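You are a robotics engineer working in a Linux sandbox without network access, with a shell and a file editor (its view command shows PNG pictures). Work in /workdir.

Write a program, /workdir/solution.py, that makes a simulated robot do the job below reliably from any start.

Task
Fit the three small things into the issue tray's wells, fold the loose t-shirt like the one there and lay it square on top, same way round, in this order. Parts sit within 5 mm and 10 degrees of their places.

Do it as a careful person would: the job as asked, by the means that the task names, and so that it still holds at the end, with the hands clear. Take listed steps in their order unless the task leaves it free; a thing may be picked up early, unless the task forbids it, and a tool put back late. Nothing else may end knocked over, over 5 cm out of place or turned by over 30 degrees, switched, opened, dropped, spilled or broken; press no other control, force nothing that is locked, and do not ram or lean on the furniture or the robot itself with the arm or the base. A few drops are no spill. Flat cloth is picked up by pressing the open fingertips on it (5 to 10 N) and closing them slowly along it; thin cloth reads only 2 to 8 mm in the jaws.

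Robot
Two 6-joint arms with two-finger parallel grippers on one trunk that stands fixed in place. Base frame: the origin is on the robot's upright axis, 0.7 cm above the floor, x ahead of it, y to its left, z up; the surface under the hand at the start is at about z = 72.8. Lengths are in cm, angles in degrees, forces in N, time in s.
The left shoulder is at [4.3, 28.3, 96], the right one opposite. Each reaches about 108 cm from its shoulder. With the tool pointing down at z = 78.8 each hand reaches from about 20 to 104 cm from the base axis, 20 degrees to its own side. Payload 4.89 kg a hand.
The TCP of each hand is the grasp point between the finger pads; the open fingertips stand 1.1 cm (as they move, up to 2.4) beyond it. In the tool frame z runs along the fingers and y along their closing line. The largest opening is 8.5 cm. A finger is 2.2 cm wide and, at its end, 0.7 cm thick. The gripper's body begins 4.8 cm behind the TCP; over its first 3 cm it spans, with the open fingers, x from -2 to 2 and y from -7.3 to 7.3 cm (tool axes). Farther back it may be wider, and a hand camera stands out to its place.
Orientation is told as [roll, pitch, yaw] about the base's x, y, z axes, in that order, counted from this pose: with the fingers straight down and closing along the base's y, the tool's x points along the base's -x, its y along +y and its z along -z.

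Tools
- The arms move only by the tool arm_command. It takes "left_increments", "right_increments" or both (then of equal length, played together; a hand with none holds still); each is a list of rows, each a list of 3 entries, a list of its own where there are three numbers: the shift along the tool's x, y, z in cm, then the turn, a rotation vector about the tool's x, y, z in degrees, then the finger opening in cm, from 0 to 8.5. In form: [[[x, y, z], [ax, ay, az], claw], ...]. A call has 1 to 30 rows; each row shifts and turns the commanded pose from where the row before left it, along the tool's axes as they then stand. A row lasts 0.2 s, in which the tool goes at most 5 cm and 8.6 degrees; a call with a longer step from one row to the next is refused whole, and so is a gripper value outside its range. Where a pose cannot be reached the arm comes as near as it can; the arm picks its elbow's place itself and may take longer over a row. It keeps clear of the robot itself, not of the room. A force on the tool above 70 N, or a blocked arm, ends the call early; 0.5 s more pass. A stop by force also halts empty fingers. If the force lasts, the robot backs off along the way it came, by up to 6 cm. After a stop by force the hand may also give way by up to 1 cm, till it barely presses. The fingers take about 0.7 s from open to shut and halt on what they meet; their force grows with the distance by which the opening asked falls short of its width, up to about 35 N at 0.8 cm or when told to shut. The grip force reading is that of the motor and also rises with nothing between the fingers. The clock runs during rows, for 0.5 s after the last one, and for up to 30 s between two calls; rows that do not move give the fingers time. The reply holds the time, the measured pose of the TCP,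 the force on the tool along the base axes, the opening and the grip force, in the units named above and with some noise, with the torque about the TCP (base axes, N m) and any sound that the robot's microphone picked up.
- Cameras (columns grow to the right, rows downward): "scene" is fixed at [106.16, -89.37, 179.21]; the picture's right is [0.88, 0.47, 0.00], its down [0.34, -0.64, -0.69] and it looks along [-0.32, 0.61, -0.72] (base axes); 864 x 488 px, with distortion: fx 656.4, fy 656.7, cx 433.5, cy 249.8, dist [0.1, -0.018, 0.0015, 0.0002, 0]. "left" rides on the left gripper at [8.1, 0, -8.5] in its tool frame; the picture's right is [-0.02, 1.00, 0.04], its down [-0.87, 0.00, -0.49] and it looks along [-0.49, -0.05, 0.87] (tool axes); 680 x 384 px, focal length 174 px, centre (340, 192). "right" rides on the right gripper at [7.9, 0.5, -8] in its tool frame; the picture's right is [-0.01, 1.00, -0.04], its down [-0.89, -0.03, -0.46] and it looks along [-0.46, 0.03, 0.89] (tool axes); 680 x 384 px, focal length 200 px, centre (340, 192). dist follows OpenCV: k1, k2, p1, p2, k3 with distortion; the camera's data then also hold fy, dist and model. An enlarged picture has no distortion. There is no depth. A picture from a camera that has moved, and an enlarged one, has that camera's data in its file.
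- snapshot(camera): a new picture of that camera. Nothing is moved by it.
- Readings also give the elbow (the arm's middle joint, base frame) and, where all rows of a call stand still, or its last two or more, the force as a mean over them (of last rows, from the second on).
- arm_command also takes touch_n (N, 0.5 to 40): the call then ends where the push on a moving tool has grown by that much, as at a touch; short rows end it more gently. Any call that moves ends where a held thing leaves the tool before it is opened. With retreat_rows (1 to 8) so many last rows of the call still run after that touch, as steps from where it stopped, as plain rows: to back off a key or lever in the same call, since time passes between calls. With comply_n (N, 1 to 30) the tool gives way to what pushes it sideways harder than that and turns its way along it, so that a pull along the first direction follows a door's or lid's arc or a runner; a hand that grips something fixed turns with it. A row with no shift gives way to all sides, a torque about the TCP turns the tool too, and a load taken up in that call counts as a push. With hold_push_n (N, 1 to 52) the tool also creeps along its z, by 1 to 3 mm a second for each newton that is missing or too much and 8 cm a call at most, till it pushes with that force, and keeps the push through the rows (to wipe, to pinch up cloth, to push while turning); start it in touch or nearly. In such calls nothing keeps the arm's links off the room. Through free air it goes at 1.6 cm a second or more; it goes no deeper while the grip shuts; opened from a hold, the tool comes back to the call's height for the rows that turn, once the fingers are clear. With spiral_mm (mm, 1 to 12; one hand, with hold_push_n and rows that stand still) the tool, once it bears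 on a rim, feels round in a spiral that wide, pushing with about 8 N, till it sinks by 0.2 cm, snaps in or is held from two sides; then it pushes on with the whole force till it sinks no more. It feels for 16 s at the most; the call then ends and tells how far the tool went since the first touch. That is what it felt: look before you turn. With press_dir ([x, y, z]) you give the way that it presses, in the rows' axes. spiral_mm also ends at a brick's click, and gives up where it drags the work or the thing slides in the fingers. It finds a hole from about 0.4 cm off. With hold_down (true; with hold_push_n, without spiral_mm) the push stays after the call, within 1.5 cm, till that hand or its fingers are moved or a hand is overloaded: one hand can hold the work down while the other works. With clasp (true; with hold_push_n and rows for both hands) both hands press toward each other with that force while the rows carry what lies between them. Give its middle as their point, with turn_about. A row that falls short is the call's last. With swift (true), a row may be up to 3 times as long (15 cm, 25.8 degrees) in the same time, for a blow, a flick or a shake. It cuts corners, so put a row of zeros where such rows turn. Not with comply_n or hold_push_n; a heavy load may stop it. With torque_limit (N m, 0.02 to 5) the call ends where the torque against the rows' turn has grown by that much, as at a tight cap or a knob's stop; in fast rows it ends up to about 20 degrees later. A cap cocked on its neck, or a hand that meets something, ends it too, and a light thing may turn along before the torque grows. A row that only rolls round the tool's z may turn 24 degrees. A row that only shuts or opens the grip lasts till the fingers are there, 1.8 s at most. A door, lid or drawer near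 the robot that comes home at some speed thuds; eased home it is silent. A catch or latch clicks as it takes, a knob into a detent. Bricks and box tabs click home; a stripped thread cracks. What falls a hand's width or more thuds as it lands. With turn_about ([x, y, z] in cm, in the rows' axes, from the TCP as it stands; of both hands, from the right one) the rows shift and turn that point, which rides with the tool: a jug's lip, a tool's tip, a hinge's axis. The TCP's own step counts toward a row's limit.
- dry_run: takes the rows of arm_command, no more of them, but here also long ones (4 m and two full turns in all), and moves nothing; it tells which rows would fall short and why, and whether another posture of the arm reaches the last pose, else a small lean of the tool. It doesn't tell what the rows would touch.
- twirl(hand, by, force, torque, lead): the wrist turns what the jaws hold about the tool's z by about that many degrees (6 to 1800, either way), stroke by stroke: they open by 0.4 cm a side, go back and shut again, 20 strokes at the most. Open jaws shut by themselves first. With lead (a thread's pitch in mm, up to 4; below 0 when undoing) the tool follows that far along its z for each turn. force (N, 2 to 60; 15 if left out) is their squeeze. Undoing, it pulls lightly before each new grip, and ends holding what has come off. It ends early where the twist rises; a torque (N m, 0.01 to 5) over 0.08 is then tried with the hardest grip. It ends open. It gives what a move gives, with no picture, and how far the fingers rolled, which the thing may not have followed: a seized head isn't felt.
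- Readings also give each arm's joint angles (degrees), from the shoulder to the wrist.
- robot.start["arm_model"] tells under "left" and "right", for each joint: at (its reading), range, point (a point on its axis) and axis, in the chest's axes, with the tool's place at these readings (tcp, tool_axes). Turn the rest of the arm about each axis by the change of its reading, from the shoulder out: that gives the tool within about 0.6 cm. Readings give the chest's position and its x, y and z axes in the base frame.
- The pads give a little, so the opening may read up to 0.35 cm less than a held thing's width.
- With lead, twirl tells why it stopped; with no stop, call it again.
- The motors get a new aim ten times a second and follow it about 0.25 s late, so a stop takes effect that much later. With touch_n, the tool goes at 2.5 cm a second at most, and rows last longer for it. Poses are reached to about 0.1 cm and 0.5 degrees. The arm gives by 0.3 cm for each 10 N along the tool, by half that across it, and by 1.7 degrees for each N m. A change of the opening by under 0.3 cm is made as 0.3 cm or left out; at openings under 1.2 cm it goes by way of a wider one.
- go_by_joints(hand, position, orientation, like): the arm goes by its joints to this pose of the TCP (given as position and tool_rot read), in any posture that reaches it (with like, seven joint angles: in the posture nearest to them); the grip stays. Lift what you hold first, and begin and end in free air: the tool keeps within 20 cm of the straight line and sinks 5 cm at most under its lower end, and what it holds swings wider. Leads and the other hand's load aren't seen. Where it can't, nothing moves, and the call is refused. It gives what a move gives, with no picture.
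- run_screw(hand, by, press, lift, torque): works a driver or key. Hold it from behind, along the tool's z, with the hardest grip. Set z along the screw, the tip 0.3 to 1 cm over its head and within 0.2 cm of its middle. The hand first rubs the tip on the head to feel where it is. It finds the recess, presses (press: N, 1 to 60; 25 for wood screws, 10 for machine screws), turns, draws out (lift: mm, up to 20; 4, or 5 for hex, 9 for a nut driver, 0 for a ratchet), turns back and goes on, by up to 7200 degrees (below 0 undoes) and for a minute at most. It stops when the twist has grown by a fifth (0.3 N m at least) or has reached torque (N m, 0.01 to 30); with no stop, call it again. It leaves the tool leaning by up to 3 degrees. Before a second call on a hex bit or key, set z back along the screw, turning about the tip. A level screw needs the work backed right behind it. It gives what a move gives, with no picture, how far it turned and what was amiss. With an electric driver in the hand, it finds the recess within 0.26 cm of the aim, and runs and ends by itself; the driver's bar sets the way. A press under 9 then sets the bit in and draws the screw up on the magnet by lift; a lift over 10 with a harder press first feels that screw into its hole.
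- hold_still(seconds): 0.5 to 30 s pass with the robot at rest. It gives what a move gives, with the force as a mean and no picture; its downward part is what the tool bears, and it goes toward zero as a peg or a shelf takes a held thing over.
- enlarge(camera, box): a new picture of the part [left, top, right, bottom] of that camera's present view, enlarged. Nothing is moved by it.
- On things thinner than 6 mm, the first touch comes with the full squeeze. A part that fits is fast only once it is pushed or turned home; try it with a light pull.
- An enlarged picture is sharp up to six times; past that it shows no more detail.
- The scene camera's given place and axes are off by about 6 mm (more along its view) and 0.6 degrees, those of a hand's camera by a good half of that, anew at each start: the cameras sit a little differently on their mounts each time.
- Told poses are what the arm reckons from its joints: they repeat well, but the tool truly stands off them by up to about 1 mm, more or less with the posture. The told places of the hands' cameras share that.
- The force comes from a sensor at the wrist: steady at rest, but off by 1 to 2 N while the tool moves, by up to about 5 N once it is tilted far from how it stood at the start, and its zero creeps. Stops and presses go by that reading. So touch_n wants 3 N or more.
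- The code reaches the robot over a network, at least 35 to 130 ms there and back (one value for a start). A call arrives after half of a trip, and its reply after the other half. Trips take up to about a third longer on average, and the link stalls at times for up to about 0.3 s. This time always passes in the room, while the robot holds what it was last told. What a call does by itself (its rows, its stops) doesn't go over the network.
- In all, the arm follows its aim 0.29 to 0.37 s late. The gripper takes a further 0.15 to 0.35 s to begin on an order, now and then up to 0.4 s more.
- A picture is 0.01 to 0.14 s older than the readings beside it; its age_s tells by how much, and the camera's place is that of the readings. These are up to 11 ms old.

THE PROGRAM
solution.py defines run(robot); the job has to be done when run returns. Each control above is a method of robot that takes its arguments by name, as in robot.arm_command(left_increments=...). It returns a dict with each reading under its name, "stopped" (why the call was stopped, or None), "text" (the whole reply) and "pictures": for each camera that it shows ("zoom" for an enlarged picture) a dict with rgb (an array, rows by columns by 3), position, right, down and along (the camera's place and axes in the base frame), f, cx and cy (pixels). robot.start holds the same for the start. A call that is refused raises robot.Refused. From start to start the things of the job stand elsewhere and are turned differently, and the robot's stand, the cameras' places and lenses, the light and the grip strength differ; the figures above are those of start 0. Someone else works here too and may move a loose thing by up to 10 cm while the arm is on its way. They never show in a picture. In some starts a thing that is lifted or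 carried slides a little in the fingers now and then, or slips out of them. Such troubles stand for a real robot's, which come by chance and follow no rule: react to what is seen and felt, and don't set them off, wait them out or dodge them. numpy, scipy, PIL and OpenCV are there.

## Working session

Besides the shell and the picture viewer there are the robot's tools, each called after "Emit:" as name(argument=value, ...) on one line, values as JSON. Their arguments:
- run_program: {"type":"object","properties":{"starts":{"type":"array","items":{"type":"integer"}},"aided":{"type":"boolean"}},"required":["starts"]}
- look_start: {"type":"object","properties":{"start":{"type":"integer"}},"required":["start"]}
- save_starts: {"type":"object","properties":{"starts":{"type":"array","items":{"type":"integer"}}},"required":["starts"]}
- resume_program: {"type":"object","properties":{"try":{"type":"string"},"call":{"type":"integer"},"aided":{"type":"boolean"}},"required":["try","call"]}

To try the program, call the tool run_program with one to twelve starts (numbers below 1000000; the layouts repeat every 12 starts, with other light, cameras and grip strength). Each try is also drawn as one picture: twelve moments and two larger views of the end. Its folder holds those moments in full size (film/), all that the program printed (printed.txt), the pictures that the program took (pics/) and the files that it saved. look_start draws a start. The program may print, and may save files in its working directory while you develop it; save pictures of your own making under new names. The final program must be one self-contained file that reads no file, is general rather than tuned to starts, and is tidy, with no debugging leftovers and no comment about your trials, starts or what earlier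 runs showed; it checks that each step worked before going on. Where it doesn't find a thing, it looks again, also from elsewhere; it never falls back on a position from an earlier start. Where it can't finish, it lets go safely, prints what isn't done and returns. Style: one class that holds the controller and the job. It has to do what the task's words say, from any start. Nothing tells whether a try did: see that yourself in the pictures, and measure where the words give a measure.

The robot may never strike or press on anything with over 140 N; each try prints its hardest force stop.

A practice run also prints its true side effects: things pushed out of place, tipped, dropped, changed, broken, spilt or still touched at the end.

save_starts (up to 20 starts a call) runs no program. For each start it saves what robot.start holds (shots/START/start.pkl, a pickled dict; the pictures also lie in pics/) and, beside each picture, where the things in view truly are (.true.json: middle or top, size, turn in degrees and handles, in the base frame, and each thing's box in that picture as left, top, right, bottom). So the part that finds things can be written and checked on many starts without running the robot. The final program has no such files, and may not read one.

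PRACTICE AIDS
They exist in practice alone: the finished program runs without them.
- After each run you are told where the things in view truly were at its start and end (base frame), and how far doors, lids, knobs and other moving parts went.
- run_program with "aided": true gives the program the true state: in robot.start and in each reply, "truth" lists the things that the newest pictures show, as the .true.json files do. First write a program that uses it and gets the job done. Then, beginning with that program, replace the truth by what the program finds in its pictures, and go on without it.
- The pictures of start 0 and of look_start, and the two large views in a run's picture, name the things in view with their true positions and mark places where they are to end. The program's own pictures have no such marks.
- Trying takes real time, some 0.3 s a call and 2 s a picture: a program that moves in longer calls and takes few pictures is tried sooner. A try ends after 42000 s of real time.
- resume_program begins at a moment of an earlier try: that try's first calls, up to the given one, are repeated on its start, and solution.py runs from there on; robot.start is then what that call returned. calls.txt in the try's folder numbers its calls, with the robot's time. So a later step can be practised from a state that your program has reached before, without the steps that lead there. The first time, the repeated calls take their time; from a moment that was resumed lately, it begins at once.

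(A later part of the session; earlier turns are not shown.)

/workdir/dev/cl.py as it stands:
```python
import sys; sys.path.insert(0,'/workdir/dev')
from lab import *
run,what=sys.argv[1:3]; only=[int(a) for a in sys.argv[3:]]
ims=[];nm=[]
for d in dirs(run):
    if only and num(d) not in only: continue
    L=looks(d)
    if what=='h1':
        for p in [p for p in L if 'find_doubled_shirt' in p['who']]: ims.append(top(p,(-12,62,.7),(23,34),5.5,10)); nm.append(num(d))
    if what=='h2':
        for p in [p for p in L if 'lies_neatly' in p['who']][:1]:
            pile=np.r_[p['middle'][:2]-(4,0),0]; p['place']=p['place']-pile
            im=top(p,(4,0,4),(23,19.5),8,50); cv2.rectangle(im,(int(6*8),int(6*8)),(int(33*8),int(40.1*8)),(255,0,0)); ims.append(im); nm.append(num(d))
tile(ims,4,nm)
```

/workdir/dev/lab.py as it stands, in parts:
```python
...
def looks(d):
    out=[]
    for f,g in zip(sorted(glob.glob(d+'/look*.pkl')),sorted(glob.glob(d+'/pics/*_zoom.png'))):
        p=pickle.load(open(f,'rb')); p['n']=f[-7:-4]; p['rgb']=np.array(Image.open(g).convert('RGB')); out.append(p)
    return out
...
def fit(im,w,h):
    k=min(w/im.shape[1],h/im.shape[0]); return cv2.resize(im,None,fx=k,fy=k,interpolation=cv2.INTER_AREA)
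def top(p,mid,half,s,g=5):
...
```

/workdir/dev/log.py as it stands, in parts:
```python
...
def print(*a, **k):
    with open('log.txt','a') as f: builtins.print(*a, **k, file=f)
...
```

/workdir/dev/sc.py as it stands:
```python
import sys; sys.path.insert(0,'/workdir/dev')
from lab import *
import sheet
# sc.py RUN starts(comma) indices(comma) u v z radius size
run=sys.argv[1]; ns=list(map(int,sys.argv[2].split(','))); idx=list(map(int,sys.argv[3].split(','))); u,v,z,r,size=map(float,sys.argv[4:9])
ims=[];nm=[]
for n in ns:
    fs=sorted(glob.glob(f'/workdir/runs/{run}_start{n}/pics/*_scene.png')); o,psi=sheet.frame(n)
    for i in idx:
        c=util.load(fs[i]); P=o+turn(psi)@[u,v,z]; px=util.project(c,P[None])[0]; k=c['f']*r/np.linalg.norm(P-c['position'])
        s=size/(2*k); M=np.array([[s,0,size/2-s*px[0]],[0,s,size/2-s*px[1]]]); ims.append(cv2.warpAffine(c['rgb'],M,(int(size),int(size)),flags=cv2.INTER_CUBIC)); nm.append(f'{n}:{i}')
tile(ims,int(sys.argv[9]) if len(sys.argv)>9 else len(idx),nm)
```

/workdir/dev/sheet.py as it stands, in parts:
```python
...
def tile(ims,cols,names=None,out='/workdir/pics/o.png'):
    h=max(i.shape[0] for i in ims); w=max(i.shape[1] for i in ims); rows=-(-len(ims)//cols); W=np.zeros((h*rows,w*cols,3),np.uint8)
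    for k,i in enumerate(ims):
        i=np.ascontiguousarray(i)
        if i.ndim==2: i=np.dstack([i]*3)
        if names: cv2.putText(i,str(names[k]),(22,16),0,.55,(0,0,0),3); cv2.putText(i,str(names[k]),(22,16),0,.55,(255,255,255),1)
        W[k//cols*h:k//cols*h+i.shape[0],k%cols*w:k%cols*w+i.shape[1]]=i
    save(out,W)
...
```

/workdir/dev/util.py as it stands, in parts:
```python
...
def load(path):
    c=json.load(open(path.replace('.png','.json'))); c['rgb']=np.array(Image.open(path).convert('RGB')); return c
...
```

Emit:
run_program(starts=[0,1,2,3,4,5,6,7,8,9,10,11], aided=true)

```text
start 0: the program ran to its end; ended at 64 s after 39 calls; force stops 0; side effects: none; picture: runs/016_start0/film.png
truly, at the start (base frame, cm): log book middle [69.2, 30.0, 73.7], turned -82.0 degrees; earpiece case middle [94.9, -23.9, 74.0], turned -130.0 degrees; torch middle [85.1, -25.2, 77.5], turned -109.0 degrees; yellow t-shirt middle [86.3, 11.0, 73.3], its own corners (two of the hem, then the upper outer ends) [[110.0, 36.6, 73.0], [105.1, -12.9, 73.0], [70.3, -24.4, 73.1], [103.9, 39.1, 73.1]], the middle of its top edge [98.7, 1.0, 73.4], 61% lying open; issue tray middle [85.1, -47.3, 73.9], turned -96.0 degrees
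truly, at the end (base frame, cm): log book middle [69.2, 30.0, 73.7], turned -82.0 degrees; earpiece case middle [94.9, -23.9, 74.0], turned -130.0 degrees; torch middle [85.1, -25.2, 77.5], turned -109.0 degrees; yellow t-shirt middle [88.7, 11.5, 73.3], its own corners (two of the hem, then the upper outer ends) [[112.7, 35.6, 73.0], [107.4, -11.9, 73.0], [72.5, -23.2, 73.2], [107.0, 37.7, 73.1]], the middle of its top edge [101.1, 1.9, 73.4], 59% lying open; issue tray middle [85.1, -47.3, 73.9], turned -96.0 degrees; folded yellow t-shirt middle [89.7, -47.7, 74.2]

start 1: the program ran to its end; ended at 58 s after 39 calls; force stops 0; side effects: none; picture: runs/016_start1/film.png
truly, at the start (base frame, cm): log book middle [65.4, 26.2, 75.1], turned -97.0 degrees; earpiece case middle [93.4, -15.5, 75.4], turned -85.0 degrees; torch middle [80.3, -20.1, 78.8], turned -106.0 degrees; yellow t-shirt middle [84.3, 16.3, 74.7], its own corners (two of the hem, then the upper outer ends) [[106.5, 43.3, 74.4], [104.5, -6.4, 74.4], [70.4, -19.9, 74.5], [100.2, 45.5, 74.5]], the middle of its top edge [97.3, 7.1, 74.8], 61% lying open; issue tray middle [86.6, -41.9, 75.3], turned -92.0 degrees; folded yellow t-shirt middle [91.2, -42.1, 75.5]
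truly, at the end (base frame, cm): log book middle [65.4, 26.2, 75.1], turned -97.0 degrees; earpiece case middle [93.4, -15.5, 75.4], turned -85.0 degrees; torch middle [80.3, -20.1, 78.8], turned -106.0 degrees; yellow t-shirt middle [86.4, 16.9, 74.7], its own corners (two of the hem, then the upper outer ends) [[108.3, 43.0, 74.4], [106.4, -5.0, 74.4], [73.5, -18.9, 74.6], [102.8, 44.1, 74.6]], the middle of its top edge [99.8, 8.6, 74.8], 59% lying open; issue tray middle [86.6, -41.9, 75.3], turned -92.0 degrees; folded yellow t-shirt middle [91.2, -42.1, 75.5]; new speaker middle [85.9, 62.0, 74.8], turned -75.0 degrees

start 2: the program ran to its end; ended at 68 s after 39 calls; force stops 0; side effects: none; picture: runs/016_start2/film.png
truly, at the start (base frame, cm): log book middle [66.8, 20.0, 74.4], turned -89.0 degrees; earpiece case middle [89.8, -24.7, 74.7], turned -105.0 degrees; torch middle [82.9, -30.4, 78.1], turned -94.0 degrees; yellow t-shirt middle [85.5, 6.5, 73.9], its own corners (two of the hem, then the upper outer ends) [[110.6, 30.8, 73.7], [103.0, -18.4, 73.7], [67.6, -27.9, 73.8], [104.6, 33.6, 73.8]], the middle of its top edge [97.4, -4.2, 74.1], 61% lying open; issue tray middle [81.1, -51.7, 74.6], turned -99.0 degrees
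truly, at the end (base frame, cm): log book middle [66.8, 20.0, 74.4], turned -89.0 degrees; earpiece case middle [89.8, -24.7, 74.7], turned -105.0 degrees; torch middle [82.9, -30.4, 78.1], turned -94.0 degrees; yellow t-shirt middle [88.6, 7.0, 74.0], its own corners (two of the hem, then the upper outer ends) [[114.2, 29.2, 73.7], [106.1, -17.0, 73.7], [70.5, -26.7, 73.9], [108.6, 31.7, 73.8]], the middle of its top edge [100.3, -3.2, 74.1], 59% lying open; issue tray middle [81.1, -51.7, 74.6], turned -99.0 degrees; new speaker middle [89.7, 42.8, 74.1], turned -102.0 degrees; folded yellow t-shirt middle [85.7, -52.3, 74.8]

start 3: the program ran to its end; ended at 61 s after 39 calls; force stops 0; side effects: none; picture: runs/016_start3/film.png
truly, at the start (base frame, cm): log book middle [70.0, 30.8, 74.4], turned -92.0 degrees; earpiece case middle [93.0, -20.7, 74.7], turned -58.0 degrees; torch middle [85.4, -22.4, 78.1], turned -106.0 degrees; yellow t-shirt middle [86.6, 10.9, 73.9], its own corners (two of the hem, then the upper outer ends) [[109.6, 37.3, 73.7], [106.1, -12.4, 73.7], [71.6, -24.8, 73.8], [103.4, 39.6, 73.8]], the middle of its top edge [99.3, 1.3, 74.1], 61% lying open; issue tray middle [87.0, -47.3, 74.6], turned -94.0 degrees; folded yellow t-shirt middle [91.6, -47.6, 74.8]
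truly, at the end (base frame, cm): log book middle [70.0, 30.8, 74.4], turned -92.0 degrees; earpiece case middle [93.0, -20.7, 74.7], turned -58.0 degrees; torch middle [85.4, -22.4, 78.1], turned -106.0 degrees; yellow t-shirt middle [89.9, 11.8, 74.0], its own corners (two of the hem, then the upper outer ends) [[113.2, 34.9, 73.7], [109.4, -10.2, 73.7], [76.0, -23.4, 73.8], [107.3, 37.8, 73.7]], the middle of its top edge [102.9, 3.3, 74.1], 58% lying open; issue tray middle [87.0, -47.3, 74.6], turned -94.0 degrees; folded yellow t-shirt middle [91.6, -47.6, 74.8]

start 4: the program ran to its end; ended at 62 s after 39 calls; force stops 0; side effects: none; picture: runs/016_start4/film.png
truly, at the start (base frame, cm): log book middle [65.4, 29.3, 73.5], turned -78.0 degrees; earpiece case middle [95.2, -19.6, 73.8], turned -79.0 degrees; torch middle [86.1, -20.9, 77.3], turned -125.0 degrees; yellow t-shirt middle [85.5, 14.5, 73.1], its own corners (two of the hem, then the upper outer ends) [[107.2, 41.9, 72.8], [106.1, -7.8, 72.8], [72.2, -21.9, 72.9], [100.9, 43.9, 72.9]], the middle of its top edge [98.6, 5.5, 73.2], 61% lying open; issue tray middle [88.7, -43.6, 73.7], turned -91.0 degrees; folded yellow t-shirt middle [93.3, -43.7, 74.0]
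truly, at the end (base frame, cm): log book middle [65.4, 29.3, 73.5], turned -78.0 degrees; earpiece case middle [95.2, -19.6, 73.8], turned -79.0 degrees; torch middle [86.1, -20.9, 77.3], turned -125.0 degrees; yellow t-shirt middle [87.0, 15.0, 73.1], its own corners (two of the hem, then the upper outer ends) [[108.7, 41.4, 72.8], [107.0, -7.2, 72.9], [74.3, -21.0, 73.1], [102.9, 42.9, 73.0]], the middle of its top edge [100.4, 6.6, 73.2], 59% lying open; issue tray middle [88.7, -43.6, 73.7], turned -91.0 degrees; folded yellow t-shirt middle [93.3, -43.7, 74.0]; new speaker middle [84.5, 59.9, 73.3], turned -134.0 degrees

start 5: the program ran to its end; ended at 71 s after 39 calls; force stops 0; side effects: none; picture: runs/016_start5/film.png
truly, at the start (base frame, cm): log book middle [65.9, 7.2, 74.6], turned -101.0 degrees; earpiece case middle [82.2, -30.7, 74.9], turned -97.0 degrees; torch middle [89.7, -25.3, 78.3], turned -100.0 degrees; yellow t-shirt middle [85.1, 3.6, 74.2], its own corners (two of the hem, then the upper outer ends) [[110.1, 28.0, 73.9], [102.6, -21.2, 73.9], [67.2, -30.8, 74.0], [104.1, 30.8, 74.0]], the middle of its top edge [97.0, -7.1, 74.3], 61% lying open; issue tray middle [80.8, -54.5, 74.8], turned -99.0 degrees; folded yellow t-shirt middle [85.4, -55.2, 75.0]
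truly, at the end (base frame, cm): log book middle [65.9, 7.2, 74.6], turned -101.0 degrees; earpiece case middle [82.2, -30.7, 74.9], turned -97.0 degrees; torch middle [89.7, -25.3, 78.3], turned -100.0 degrees; yellow t-shirt middle [87.5, 4.1, 74.2], its own corners (two of the hem, then the upper outer ends) [[112.6, 26.9, 73.9], [105.1, -20.0, 73.9], [69.8, -29.8, 74.0], [107.0, 29.4, 74.0]], the middle of its top edge [99.4, -6.0, 74.3], 59% lying open; issue tray middle [80.8, -54.5, 74.8], turned -99.0 degrees; folded yellow t-shirt middle [85.4, -55.2, 75.0]

start 6: the program ran to its end; ended at 64 s after 39 calls; force stops 0; side effects: none; picture: runs/016_start6/film.png
truly, at the start (base frame, cm): log book middle [66.4, 18.5, 73.7], turned -77.0 degrees; earpiece case middle [87.8, -23.5, 74.0], turned -66.0 degrees; torch middle [93.2, -14.6, 77.4], turned -78.0 degrees; yellow t-shirt middle [85.9, 11.2, 73.2], its own corners (two of the hem, then the upper outer ends) [[108.6, 37.7, 72.9], [105.7, -11.9, 72.9], [71.3, -24.8, 73.0], [102.4, 40.0, 73.0]], the middle of its top edge [98.7, 1.6, 73.4], 61% lying open; issue tray middle [87.0, -47.1, 73.9], turned -93.0 degrees; folded yellow t-shirt middle [91.6, -47.4, 74.1]
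truly, at the end (base frame, cm): log book middle [66.4, 18.5, 73.7], turned -77.0 degrees; earpiece case middle [87.8, -23.5, 74.0], turned -66.0 degrees; torch middle [93.2, -14.6, 77.4], turned -78.0 degrees; yellow t-shirt middle [88.4, 12.2, 73.3], its own corners (two of the hem, then the upper outer ends) [[111.6, 35.7, 72.9], [108.4, -9.6, 72.9], [74.1, -23.2, 73.1], [105.7, 38.8, 73.0]], the middle of its top edge [101.1, 3.3, 73.4], 59% lying open; issue tray middle [87.0, -47.1, 73.9], turned -93.0 degrees; folded yellow t-shirt middle [91.6, -47.4, 74.1]; new speaker middle [88.4, 56.6, 73.4], turned -77.0 degrees

start 7: the program ran to its end; ended at 62 s after 39 calls; force stops 0; side effects: none; picture: runs/016_start7/film.png
truly, at the start (base frame, cm): log book middle [69.7, 28.1, 75.2], turned -89.0 degrees; earpiece case middle [92.0, -15.0, 75.5], turned -90.0 degrees; torch middle [85.8, -22.8, 79.0], turned -71.0 degrees; yellow t-shirt middle [85.8, 12.8, 74.8], its own corners (two of the hem, then the upper outer ends) [[108.4, 39.4, 74.5], [105.6, -10.3, 74.5], [71.3, -23.2, 74.6], [102.2, 41.6, 74.6]], the middle of its top edge [98.6, 3.3, 74.9], 61% lying open; issue tray middle [87.0, -45.5, 75.4], turned -93.0 degrees; folded yellow t-shirt middle [91.6, -45.7, 75.7]
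truly, at the end (base frame, cm): log book middle [69.7, 28.1, 75.2], turned -89.0 degrees; earpiece case middle [92.0, -15.0, 75.5], turned -90.0 degrees; torch middle [85.8, -22.8, 79.0], turned -71.0 degrees; yellow t-shirt middle [88.5, 13.8, 74.8], its own corners (two of the hem, then the upper outer ends) [[111.3, 36.8, 74.5], [108.7, -7.5, 74.5], [74.7, -21.3, 74.5], [105.3, 39.8, 74.5]], the middle of its top edge [101.3, 5.7, 74.9], 57% lying open; issue tray middle [87.0, -45.5, 75.4], turned -93.0 degrees; folded yellow t-shirt middle [91.6, -45.7, 75.7]; new speaker middle [90.4, 58.1, 75.0], turned -87.0 degrees

start 8: the program ran to its end; ended at 60 s after 39 calls; force stops 0; side effects: none; picture: runs/016_start8/film.png
truly, at the start (base frame, cm): log book middle [66.2, 16.4, 74.5], turned -117.0 degrees; earpiece case middle [83.2, -26.8, 74.8], turned -80.0 degrees; torch middle [91.2, -20.8, 78.2], turned -84.0 degrees; yellow t-shirt middle [84.6, 6.1, 74.0], its own corners (two of the hem, then the upper outer ends) [[108.9, 31.3, 73.7], [102.9, -18.1, 73.7], [67.9, -28.9, 73.9], [102.8, 33.9, 73.9]], the middle of its top edge [96.8, -4.2, 74.2], 61% lying open; issue tray middle [82.2, -52.1, 74.7], turned -97.0 degrees; folded yellow t-shirt middle [86.8, -52.6, 74.9]
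truly, at the end (base frame, cm): log book middle [66.2, 16.4, 74.5], turned -117.0 degrees; earpiece case middle [83.2, -26.8, 74.8], turned -80.0 degrees; torch middle [91.2, -20.8, 78.2], turned -84.0 degrees; yellow t-shirt middle [86.3, 6.3, 74.1], its own corners (two of the hem, then the upper outer ends) [[110.0, 30.7, 73.7], [103.8, -17.6, 73.8], [71.6, -28.5, 74.0], [104.5, 32.6, 73.9]], the middle of its top edge [99.5, -2.7, 74.2], 59% lying open; issue tray middle [82.2, -52.1, 74.7], turned -97.0 degrees; folded yellow t-shirt middle [86.8, -52.6, 74.9]; new speaker middle [86.0, 50.0, 74.2], turned -66.0 degrees

start 9: the program ran to its end; ended at 67 s after 39 calls; force stops 0; side effects: none; picture: runs/016_start9/film.png
truly, at the start (base frame, cm): log book middle [69.5, 24.8, 74.1], turned -126.0 degrees; earpiece case middle [94.9, -26.3, 74.4], turned -85.0 degrees; torch middle [85.6, -25.4, 77.8], turned -62.0 degrees; yellow t-shirt middle [87.0, 9.9, 73.6], its own corners (two of the hem, then the upper outer ends) [[111.1, 35.2, 73.3], [105.4, -14.3, 73.3], [70.4, -25.2, 73.4], [105.0, 37.7, 73.4]], the middle of its top edge [99.2, -0.3, 73.8], 61% lying open; issue tray middle [84.8, -48.4, 74.3], turned -97.0 degrees; folded yellow t-shirt middle [89.4, -48.9, 74.5]
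truly, at the end (base frame, cm): log book middle [69.5, 24.8, 74.1], turned -126.0 degrees; earpiece case middle [94.9, -26.3, 74.4], turned -85.0 degrees; torch middle [85.6, -25.4, 77.8], turned -62.0 degrees; yellow t-shirt middle [89.7, 10.5, 73.6], its own corners (two of the hem, then the upper outer ends) [[114.0, 33.2, 73.3], [108.6, -12.2, 73.3], [73.7, -24.0, 73.3], [108.6, 34.8, 73.5]], the middle of its top edge [101.9, 1.3, 73.8], 58% lying open; issue tray middle [84.8, -48.4, 74.3], turned -97.0 degrees; folded yellow t-shirt middle [89.4, -48.9, 74.5]; new speaker middle [88.8, 48.5, 73.8], turned -50.0 degrees

start 10: the program ran to its end; ended at 60 s after 39 calls; force stops 0; side effects: none; picture: runs/016_start10/film.png
truly, at the start (base frame, cm): log book middle [67.1, 31.0, 73.8], turned -67.0 degrees; earpiece case middle [91.8, -23.4, 74.1], turned -97.0 degrees; torch middle [92.1, -15.6, 77.5], turned -111.0 degrees; yellow t-shirt middle [85.5, 12.1, 73.3], its own corners (two of the hem, then the upper outer ends) [[108.2, 38.7, 73.0], [105.2, -11.0, 73.0], [70.8, -23.7, 73.2], [102.0, 40.9, 73.2]], the middle of its top edge [98.3, 2.6, 73.5], 61% lying open; issue tray middle [86.4, -46.1, 74.0], turned -94.0 degrees; folded yellow t-shirt middle [91.0, -46.4, 74.2]
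truly, at the end (base frame, cm): log book middle [67.1, 31.0, 73.8], turned -67.0 degrees; earpiece case middle [91.8, -23.4, 74.1], turned -97.0 degrees; torch middle [92.1, -15.6, 77.5], turned -111.0 degrees; yellow t-shirt middle [86.9, 12.3, 73.4], its own corners (two of the hem, then the upper outer ends) [[109.4, 37.5, 73.0], [105.5, -10.8, 73.0], [74.5, -23.4, 73.3], [103.6, 39.5, 73.1]], the middle of its top edge [100.7, 4.3, 73.5], 59% lying open; new speaker middle [88.3, 48.6, 73.5], turned -53.0 degrees; issue tray middle [86.4, -46.1, 74.0], turned -94.0 degrees; folded yellow t-shirt middle [91.0, -46.4, 74.2]

start 11: the program ran to its end; ended at 66 s after 39 calls; force stops 0; side effects: none; picture: runs/016_start11/film.png
truly, at the start (base frame, cm): log book middle [63.8, 29.1, 74.6], turned -67.0 degrees; earpiece case middle [91.1, -9.7, 74.9], turned -97.0 degrees; torch middle [83.7, -13.4, 78.4], turned -67.0 degrees; yellow t-shirt middle [83.7, 21.4, 74.2], its own corners (two of the hem, then the upper outer ends) [[103.5, 50.1, 73.9], [105.7, 0.4, 73.9], [72.8, -15.9, 74.0], [97.1, 51.7, 74.0]], the middle of its top edge [97.4, 13.2, 74.3], 61% lying open; issue tray middle [90.7, -36.5, 74.8], turned -88.0 degrees; folded yellow t-shirt middle [95.3, -36.3, 75.1]; new speaker middle [81.3, 61.9, 74.4], turned -52.0 degrees
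truly, at the end (base frame, cm): log book middle [63.8, 29.1, 74.6], turned -67.0 degrees; earpiece case middle [91.1, -9.7, 74.9], turned -97.0 degrees; torch middle [83.7, -13.4, 78.4], turned -67.0 degrees; yellow t-shirt middle [85.2, 22.3, 74.2], its own corners (two of the hem, then the upper outer ends) [[105.2, 49.0, 73.9], [107.6, 3.1, 73.9], [75.4, -14.4, 73.9], [99.2, 50.3, 74.0]], the middle of its top edge [98.9, 15.5, 74.3], 59% lying open; issue tray middle [90.7, -36.5, 74.8], turned -88.0 degrees; folded yellow t-shirt middle [95.3, -36.3, 75.1]; new speaker middle [81.3, 61.9, 74.4], turned -52.0 degrees
```

```bash
cd /workdir; for n in $(seq 0 11); do echo $n $(grep -h '^RES' runs/016_start$n/log.txt | awk 'NR==1{printf "x%s w%s p%s lean%s:",$3,$4,$5,$6}{printf " %s",$7}'); done; grep -E "work|RES" runs/016_start1/log.txt | cut -c1-170 | tail -22; cat > dev/z.py <<'EOF'
import sys; sys.path.insert(0,'/workdir/dev')
from lab import *
# z.py RUN starts idxs width cols kind
run=sys.argv[1]; ns=list(map(int,sys.argv[2].split(','))); idx=list(map(int,sys.argv[3].split(','))); w=int(sys.argv[4]); kind=sys.argv[6] if len(sys.argv)>6 else 'zoom'
ims=[];nm=[]
for n in ns:
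    fs=sorted(glob.glob(f'/workdir/runs/{run}_start{n}/pics/*_{kind}.png'))
    for i in idx:
        ims.append(fit(np.array(Image.open(fs[i]).convert('RGB')),w,w)); nm.append(f'{n}:{i}')
tile(ims,int(sys.argv[5]),nm)
EOF
python3 dev/z.py 016 1,6 -9,-8,-7,-5,-4,-2 400 3
```

```text
0 x-6.3 w2.5 p7 lean24: 0.2 0.33 0.59
1 x-6.3 w3.1 p7 lean15: 0.24 0.27 0.27
2 x-6.3 w3.7 p7 lean28: 0.41 0.41 0.36
3 x-6.3 w4.3 p7 lean24: 0.48 0.64 0.67
4 x-7.3 w2.5 p7 lean15: 0.17 0.21 0.63
5 x-7.3 w3.1 p7 lean26: 0.59 0.8 0.38
6 x-7.3 w3.7 p7 lean18: 0.48 0.64 0.64
7 x-7.3 w4.3 p7 lean19: 0.43 0.49 0.59
8 x-6.3 w3.1 p4 lean24: 0.28 0.36 0.32
9 x-6.3 w3.7 p4 lean28: 0.24 0.36 0.8
10 x-7.3 w3.1 p4 lean18: 0.28 0.28 0.28
11 x-7.3 w3.7 p4 lean7: 0.31 0.36 0.89
#17 [22s t=26.7] work>go n=10 | r [-9.8, 9.9, 34.9, 0.1, -0.0, 0.2] F[0.0, 0.5, 0.0] w8.52
#18 [25s t=30.5] work>go n=15 | l [12.4, 68.5, 9.4, -21.9, 15.5, -6.2] F[-0.6, 0.3, -0.5] w3.15
#20 [33s t=31.8] work>go n=2 | l [12.7, 68.6, 3.4, -21.9, 16.1, -6.5] F[-0.3, 0.0, 0.4] w3.15
#21 [134s t=35.5] work n=8 | l [12.9, 68.5, 2.9, -22.1, 16.0, -6.8] F[-1.8, -0.8, 6.9] w0.24
RES 0 -6.3 3.1 7 15 0.24
#23 [188s t=37.6] work n=4 | l [12.9, 68.6, 2.8, -22.2, 16.0, -6.3] F[0.4, 0.8, 3.9] w3.09
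#24 [205s t=38.7] work>rise n=2 | l [12.9, 68.6, 8.6, -22.2, 16.0, -6.3] F[-0.6, 0.5, 0.1] w3.09
#26 [207s t=39.8] work>go n=1 | l [12.5, 68.7, 9.4, -22.1, 15.7, -6.8] F[0.0, 0.2, 0.3] w3.09
#27 [213s t=41.0] work>go n=2 | l [12.6, 68.7, 3.4, -21.6, 15.8, -6.2] F[-0.8, 0.5, 0.7] w3.09
#28 [295s t=44.5] work n=8 | l [12.8, 68.4, 2.9, -21.8, 16.1, -6.0] F[-0.8, -1.0, 6.7] w0.27
RES 1 -6.3 3.1 7 15 0.27
#30 [368s t=47.4] work n=4 | l [12.8, 68.6, 2.8, -21.8, 15.6, -6.2] F[-0.2, 0.4, 4.0] w3.12
#31 [390s t=48.5] work>rise n=2 | l [12.5, 68.6, 8.6, -21.8, 15.7, -6.2] F[-0.5, 0.4, 0.1] w3.12
#33 [391s t=49.8] work>go n=1 | l [12.6, 64.3, 9.4, -22.0, 17.8, -7.0] F[0.1, 0.4, 0.4] w3.12
#34 [399s t=51.0] work>go n=2 | l [12.6, 64.3, 3.4, -21.9, 17.7, -7.0] F[-0.7, 0.1, 0.5] w3.12
#35 [488s t=54.5] work n=8 | l [12.9, 64.1, 2.9, -22.0, 17.7, -7.2] F[-2.2, -0.4, 6.5] w0.27
RES 2 -6.3 3.1 7 16 0.27
#37 [553s t=57.2] work n=4 | l [12.8, 64.2, 2.9, -22.0, 17.5, -7.4] F[-0.6, 0.8, 3.9] w3.12
#38 [571s t=58.4] work>rise n=2 | l [12.8, 64.2, 8.6, -22.0, 17.4, -7.4] F[-0.3, 0.2, -0.2] w3.12
```

View /workdir/pics/o.png

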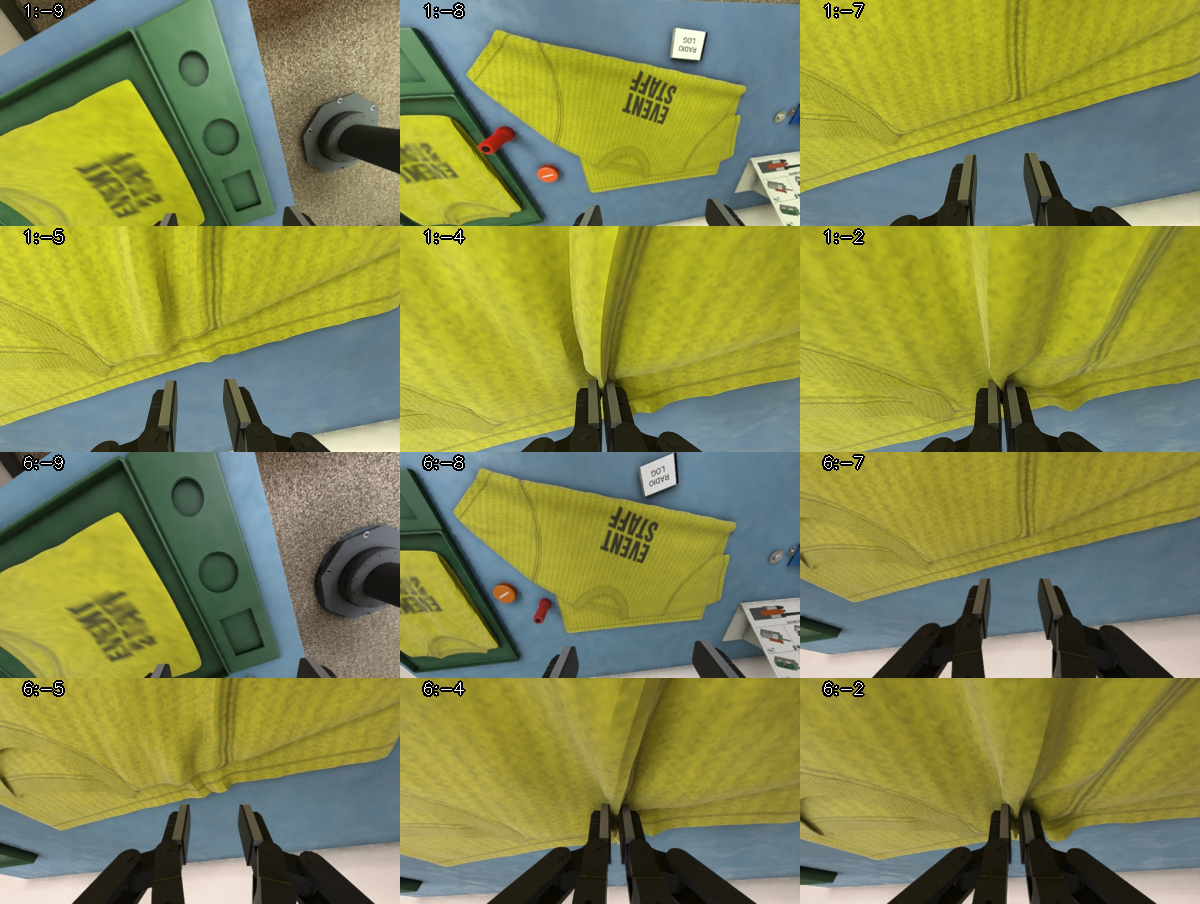

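```bash
cd /workdir; python3 dev/cl.py 015 h2 12 16 38 43 45 58 80 78; python3 - <<'EOF'
import pickle,glob
p=pickle.load(open(sorted(glob.glob('/workdir/runs/015_start80/look*.pkl'))[-1],'rb'))
for k in('yellow t-shirt','folded yellow t-shirt'): print(p['truth'][k])
EOF
```

```text
{'name': 'yellow t-shirt', 'centre': [84.3, -52.3, 77.1], 'corners': [[68.0, -63.2, 79.0], [99.2, -67.9, 77.6], [101.3, -39.8, 76.8], [70.1, -38.7, 77.9]], 'top_z': 80.1, 'own_corners': [[99.4, -53.8, 76.0], [99.9, -62.1, 76.0], [88.6, -47.0, 76.8], [87.2, -57.9, 76.0]], 'lies_open': 0.27, 'neck': [101.1, -54.6, 76.8]}
{'name': 'folded yellow t-shirt', 'centre': [86.2, -53.0, 74.9], 'corners': [[66.3, -63.8, 75.0], [100.2, -66.7, 75.3], [101.4, -40.7, 75.8], [69.8, -39.2, 75.1]], 'top_z': 75.9}
```

View /workdir/pics/o.png

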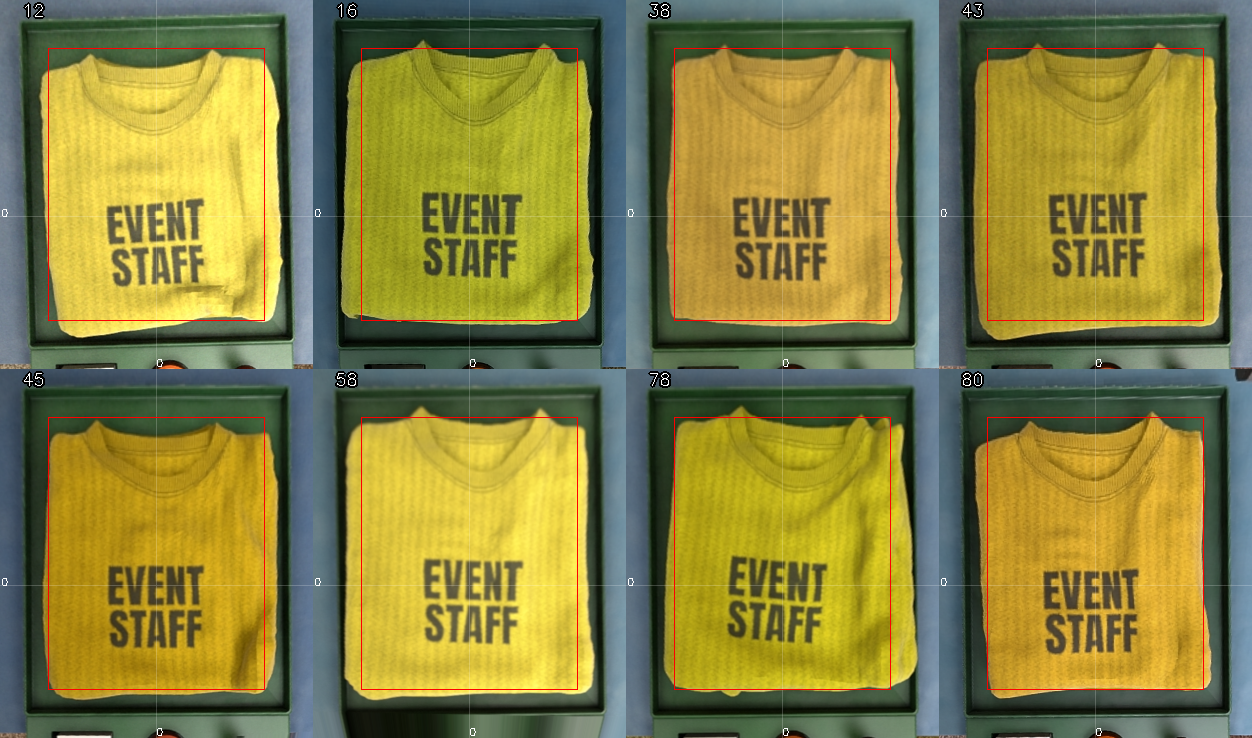

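```bash
cd /workdir; ls runs/015_start38/pics | grep -E "scene.png|left.png" | tr '\n' ' '; python3 dev/sc.py 015 38,80 -3,-2,-1 -7 14 15 32 420; cp pics/o.png pics/o2.png; python3 - <<'EOF'
import sys; sys.path.insert(0,'/workdir/dev')
from lab import *
ims=[]
for n in (38,80,12,45):
    fs=sorted(glob.glob(f'/workdir/runs/015_start{n}/film/*')); print(fs[-4:])
EOF
```

```text
000_left.png 000_scene.png 103_scene.png 104_left.png 106_scene.png 107_left.png 109_scene.png 110_left.png 135_scene.png 136_left.png 138_scene.png 139_left.png 141_scene.png 142_left.png 144_scene.png 145_left.png ['/workdir/runs/015_start38/film/08_171s.png', '/workdir/runs/015_start38/film/09_182s.png', '/workdir/runs/015_start38/film/10_218s.png', '/workdir/runs/015_start38/film/11_242s.png']
['/workdir/runs/015_start80/film/08_173s.png', '/workdir/runs/015_start80/film/09_187s.png', '/workdir/runs/015_start80/film/10_224s.png', '/workdir/runs/015_start80/film/11_250s.png']
['/workdir/runs/015_start12/film/08_141s.png', '/workdir/runs/015_start12/film/09_165s.png', '/workdir/runs/015_start12/film/10_176s.png', '/workdir/runs/015_start12/film/11_207s.png']
['/workdir/runs/015_start45/film/08_169s.png', '/workdir/runs/015_start45/film/09_180s.png', '/workdir/runs/015_start45/film/10_217s.png', '/workdir/runs/015_start45/film/11_245s.png']
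```

View /workdir/pics/o2.png

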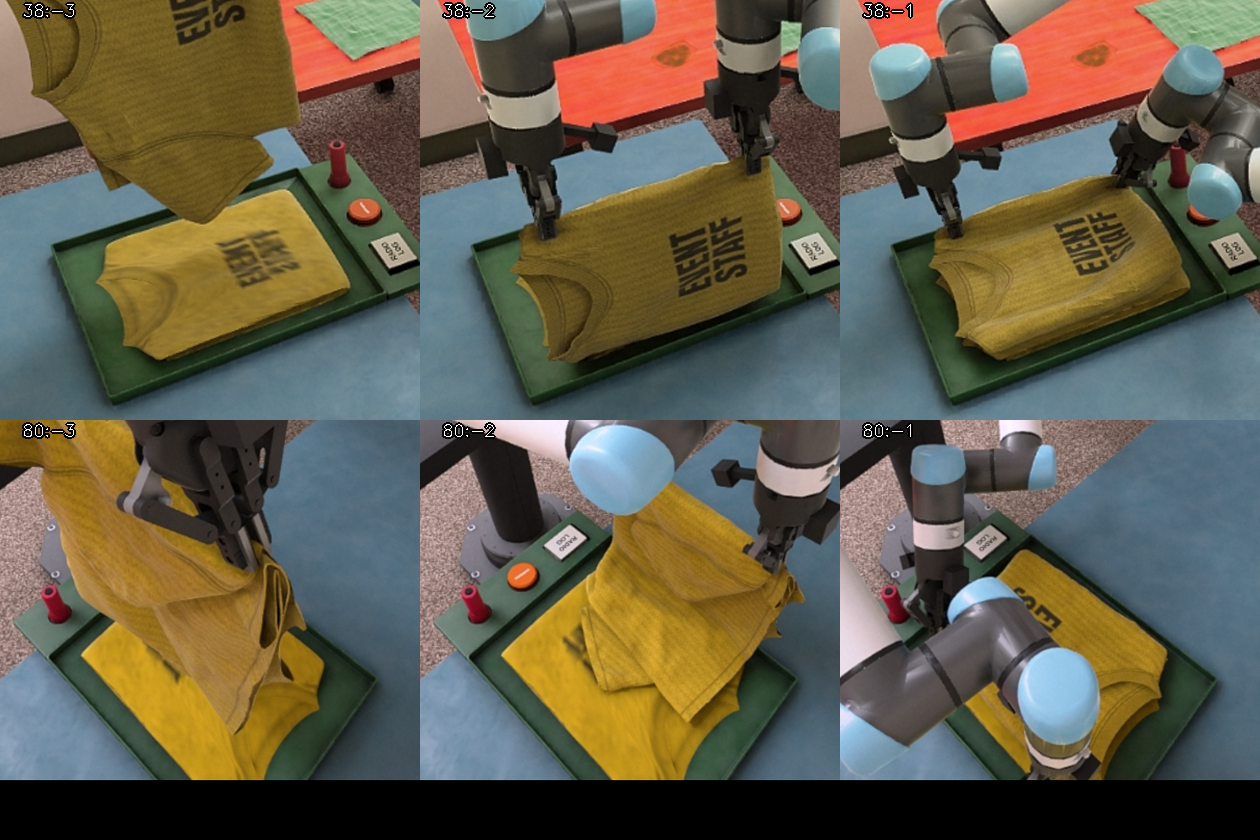

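View /workdir/runs/015_start38/film.png

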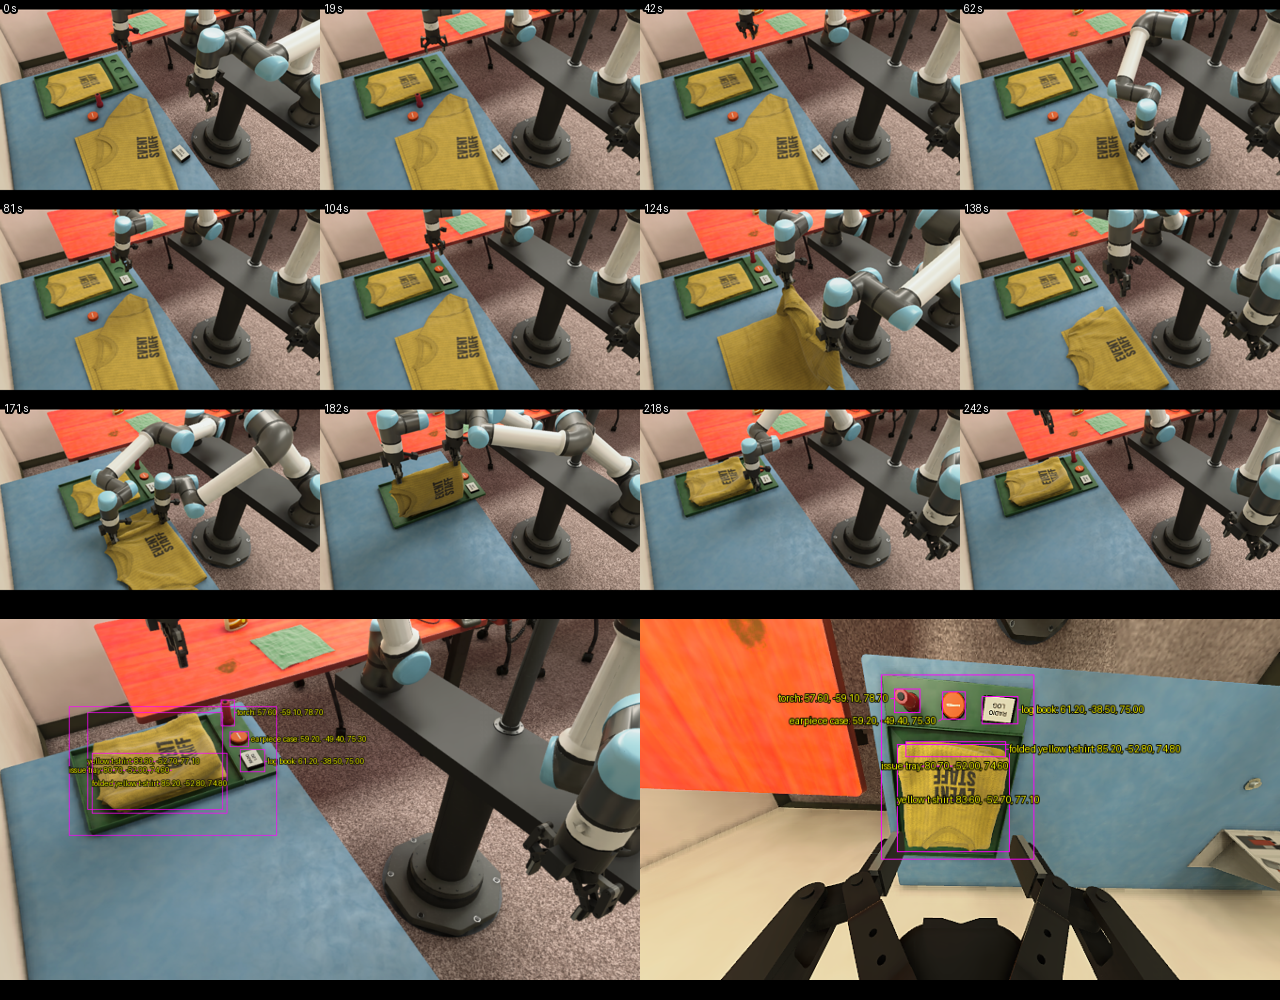

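```bash
cd /workdir; python3 - <<'EOF'
import sys; sys.path.insert(0,'/workdir/dev')
from lab import *
ims=[];nm=[]
for n in (38,80):
    L=looks(f'/workdir/runs/015_start{n}')
    p=[p for p in L if 'find_doubled_shirt' in p['who']][0]; ims.append(top(p,(-12,58,.7),(25,42),7,10)); nm.append(n)
    p=[p for p in L if 'find_pile' in p['who']][-1]; ims.append(fit(p['rgb'],588,350)); nm.append(n)
tile(ims,2,nm)
EOF
for n in 38 80; do grep -E "slide_tray|FIND_TRAY" runs/015_start$n/log.txt | grep -v -E "let_go|find_tray>look|lower" | sed -e 's/\[[0-9]*s t=[0-9.]*\]//' -e 's/FIND_TRAY None//' | cut -c1-150; done; grep "carry>" runs/015_start38/log.txt | tail -1 | cut -c1-220;  for n in 12 16 43 45 58 80; do grep "carry>" runs/015_start$n/log.txt | tail -1 | sed 's/.*n=[0-9]* //' | cut -c1-220; done
```

```text
#96  stack_shirt>slide_tray>go n=11 | r [-13.0, 17.2, 15.4, -0.1, 0.1, -0.1] F[0.3, 0.1, 0.0] w2.6
#99  work>stack_shirt>slide_tray>grip n=1 | r [-13.0, 17.4, 3.2, 0.1, -0.4, 0.1] F[0.3, 3.4, 0.5] w0.4
#100  work>stack_shirt>slide_tray n=15 | r [-24.5, 30.8, 3.2, 0.5, 0.0, -0.2] F[4.4, -7.8, 2.5] w0.4
 tray [-11.17  13.63  -0.     0.64] true [-11.22  13.72   0.19 -88.96   0.  ]
#132  tidy_up>slide_tray>go n=7 | r [-24.4, 30.7, 15.3, 1.0, -0.1, -0.2] F[0.6, -0.6, 0.0] w2.56
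#135  tidy_up>slide_tray>grip n=1 | r [-24.3, 30.8, 3.3, 0.7, -0.1, 0.3] F[-0.1, 1.0, 0.2] w0.4
#136  tidy_up>slide_tray n=15 | r [-13.1, 17.2, 3.3, -0.5, -0.3, 0.4] F[-0.6, 5.8, -2.7] w0.4
 tray [-0.4  -0.42 -0.   -0.92] true [ -0.39  -0.26   0.19 -90.96   0.  ]
#141  tidy_up>slide_tray>go n=6 | r [-13.1, 17.0, 15.3, -1.1, -0.3, 0.0] F[0.2, -0.3, 0.4] w2.56
#144  tidy_up>slide_tray>grip n=1 | r [-13.1, 17.1, 3.3, -0.7, 0.3, 0.2] F[0.6, 2.5, 0.3] w0.4
#145  tidy_up>slide_tray n=1 | r [-13.0, 17.2, 3.3, -0.7, -0.0, -0.5] F[-7.1, -5.8, 3.3] w0.4
 tray [-0.31 -0.36 -0.   -1.01] true [ -0.29  -0.24   0.19 -90.96   0.  ]
#150  tidy_up>slide_tray>go n=6 | r [-13.2, 17.2, 15.3, -0.6, -0.4, -0.1] F[0.4, -0.4, -0.3] w2.64
#153  tidy_up>slide_tray>grip n=1 | r [-13.0, 17.2, 3.3, -0.8, -0.1, 0.0] F[0.1, 3.2, 0.5] w0.4
#154  tidy_up>slide_tray n=1 | r [-13.0, 17.2, 3.3, -0.6, -0.1, -0.2] F[-1.4, -5.7, 0.4] w0.4
 tray [-0.23 -0.26 -0.   -0.73] true [ -0.29  -0.24   0.19 -90.96   0.  ]
#96  stack_shirt>slide_tray>go n=11 | r [-13.1, 17.2, 15.3, 0.3, -0.2, -0.0] F[-0.2, 0.7, 1.1] w2.55
#99  work>stack_shirt>slide_tray>grip n=1 | r [-13.0, 17.3, 3.2, 0.1, 0.3, 0.1] F[-0.4, 2.7, 1.0] w0.42
#100  work>stack_shirt>slide_tray n=15 | r [-24.4, 30.8, 3.2, 0.4, 0.7, -0.3] F[3.1, -6.0, 0.4] w0.42
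 tray [-11.18  13.55  -0.     0.46] true [-11.21  13.59   0.09 -89.     0.  ]
#132  tidy_up>slide_tray>go n=7 | r [-24.3, 30.7, 15.3, 0.4, 0.2, -0.1] F[0.0, 0.2, 1.1] w2.55
#135  tidy_up>slide_tray>grip n=1 | r [-24.2, 30.8, 3.3, 0.6, 0.1, 0.2] F[0.6, 2.9, 2.0] w0.42
#136  tidy_up>slide_tray n=15 | r [-13.0, 17.2, 3.3, -0.4, -0.4, 0.2] F[-6.1, 8.7, 1.6] w0.42
 tray [-0.32 -0.27 -0.   -0.72] true [ -0.45  -0.2    0.09 -91.     0.  ]
#141  tidy_up>slide_tray>go n=6 | r [-13.1, 17.1, 15.3, -0.5, -0.1, 0.1] F[0.1, 0.1, 0.8] w2.58
#144  tidy_up>slide_tray>grip n=1 | r [-13.1, 17.2, 3.2, -0.5, -0.1, 0.2] F[0.0, 2.4, 1.4] w0.42
#145  tidy_up>slide_tray n=1 | r [-13.1, 17.2, 3.2, -0.5, -0.3, -0.1] F[-7.3, -2.4, 1.3] w0.42
 tray [-0.28 -0.24 -0.   -0.72] true [ -0.45  -0.2    0.09 -91.     0.  ]
#150  tidy_up>slide_tray>go n=6 | r [-13.1, 17.2, 15.2, -0.6, -0.2, 0.0] F[-0.4, 0.3, 1.3] w2.58
#153  tidy_up>slide_tray>grip n=1 | r [-13.1, 17.2, 3.3, -0.7, 0.1, -0.2] F[-0.8, 1.3, 1.3] w0.42
#154  tidy_up>slide_tray n=1 | r [-13.1, 17.2, 3.3, -0.5, 0.1, -0.2] F[-6.0, -2.4, 1.8] w0.42
 tray [-0.3  -0.29 -0.   -0.71] true [ -0.43  -0.3    0.09 -91.     0.  ]
#119 [1926s t=185.5] carry>carry>go n=13 | l [-21.8, 4.0, 8.1, 0.3, 20.9, -23.9] F[2.9, 0.7, -1.5] w0.68 | r [5.8, 3.0, 8.0, 0.1, -0.3, -0.2] F[-0.4, 0.4, 0.2] w0.6
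| l [-21.7, 3.7, 8.3, 1.2, 19.2, -23.2] F[0.1, 0.5, 0.3] w0.78 | r [5.4, 3.2, 8.0, 0.9, -0.1, -0.2] F[-0.5, 0.5, -0.2] w0.71
| l [-22.0, 3.8, 8.1, 0.5, 19.4, -24.1] F[-1.0, 0.3, 0.4] w0.7 | r [5.7, 3.1, 8.0, 0.1, 0.0, -0.1] F[-1.0, -0.1, -0.2] w0.67
| l [-22.4, 3.5, 8.0, 1.2, 19.0, -24.0] F[1.9, 1.3, 2.2] w0.72 | r [6.0, 2.9, 7.9, 0.6, -0.1, 0.1] F[-1.3, -0.1, -0.1] w0.65
| l [-22.6, 4.0, 8.1, -0.2, 20.3, -23.2] F[0.1, 0.1, 0.2] w0.73 | r [5.1, 2.9, 8.0, -0.1, -0.2, -0.1] F[-1.0, -0.9, 0.1] w0.76
| l [-22.3, 3.8, 8.1, 1.2, 19.0, -23.3] F[1.8, 0.0, -1.4] w0.72 | r [6.4, 3.4, 7.9, 0.8, 0.0, -0.1] F[-1.0, 0.7, 0.0] w0.61
| l [-21.7, 4.1, 8.0, 0.6, 23.5, -28.7] F[0.1, -0.3, -0.1] w0.68 | r [5.4, 3.1, 7.9, 0.6, -0.1, -0.1] F[-0.6, 0.6, 1.0] w0.65
```

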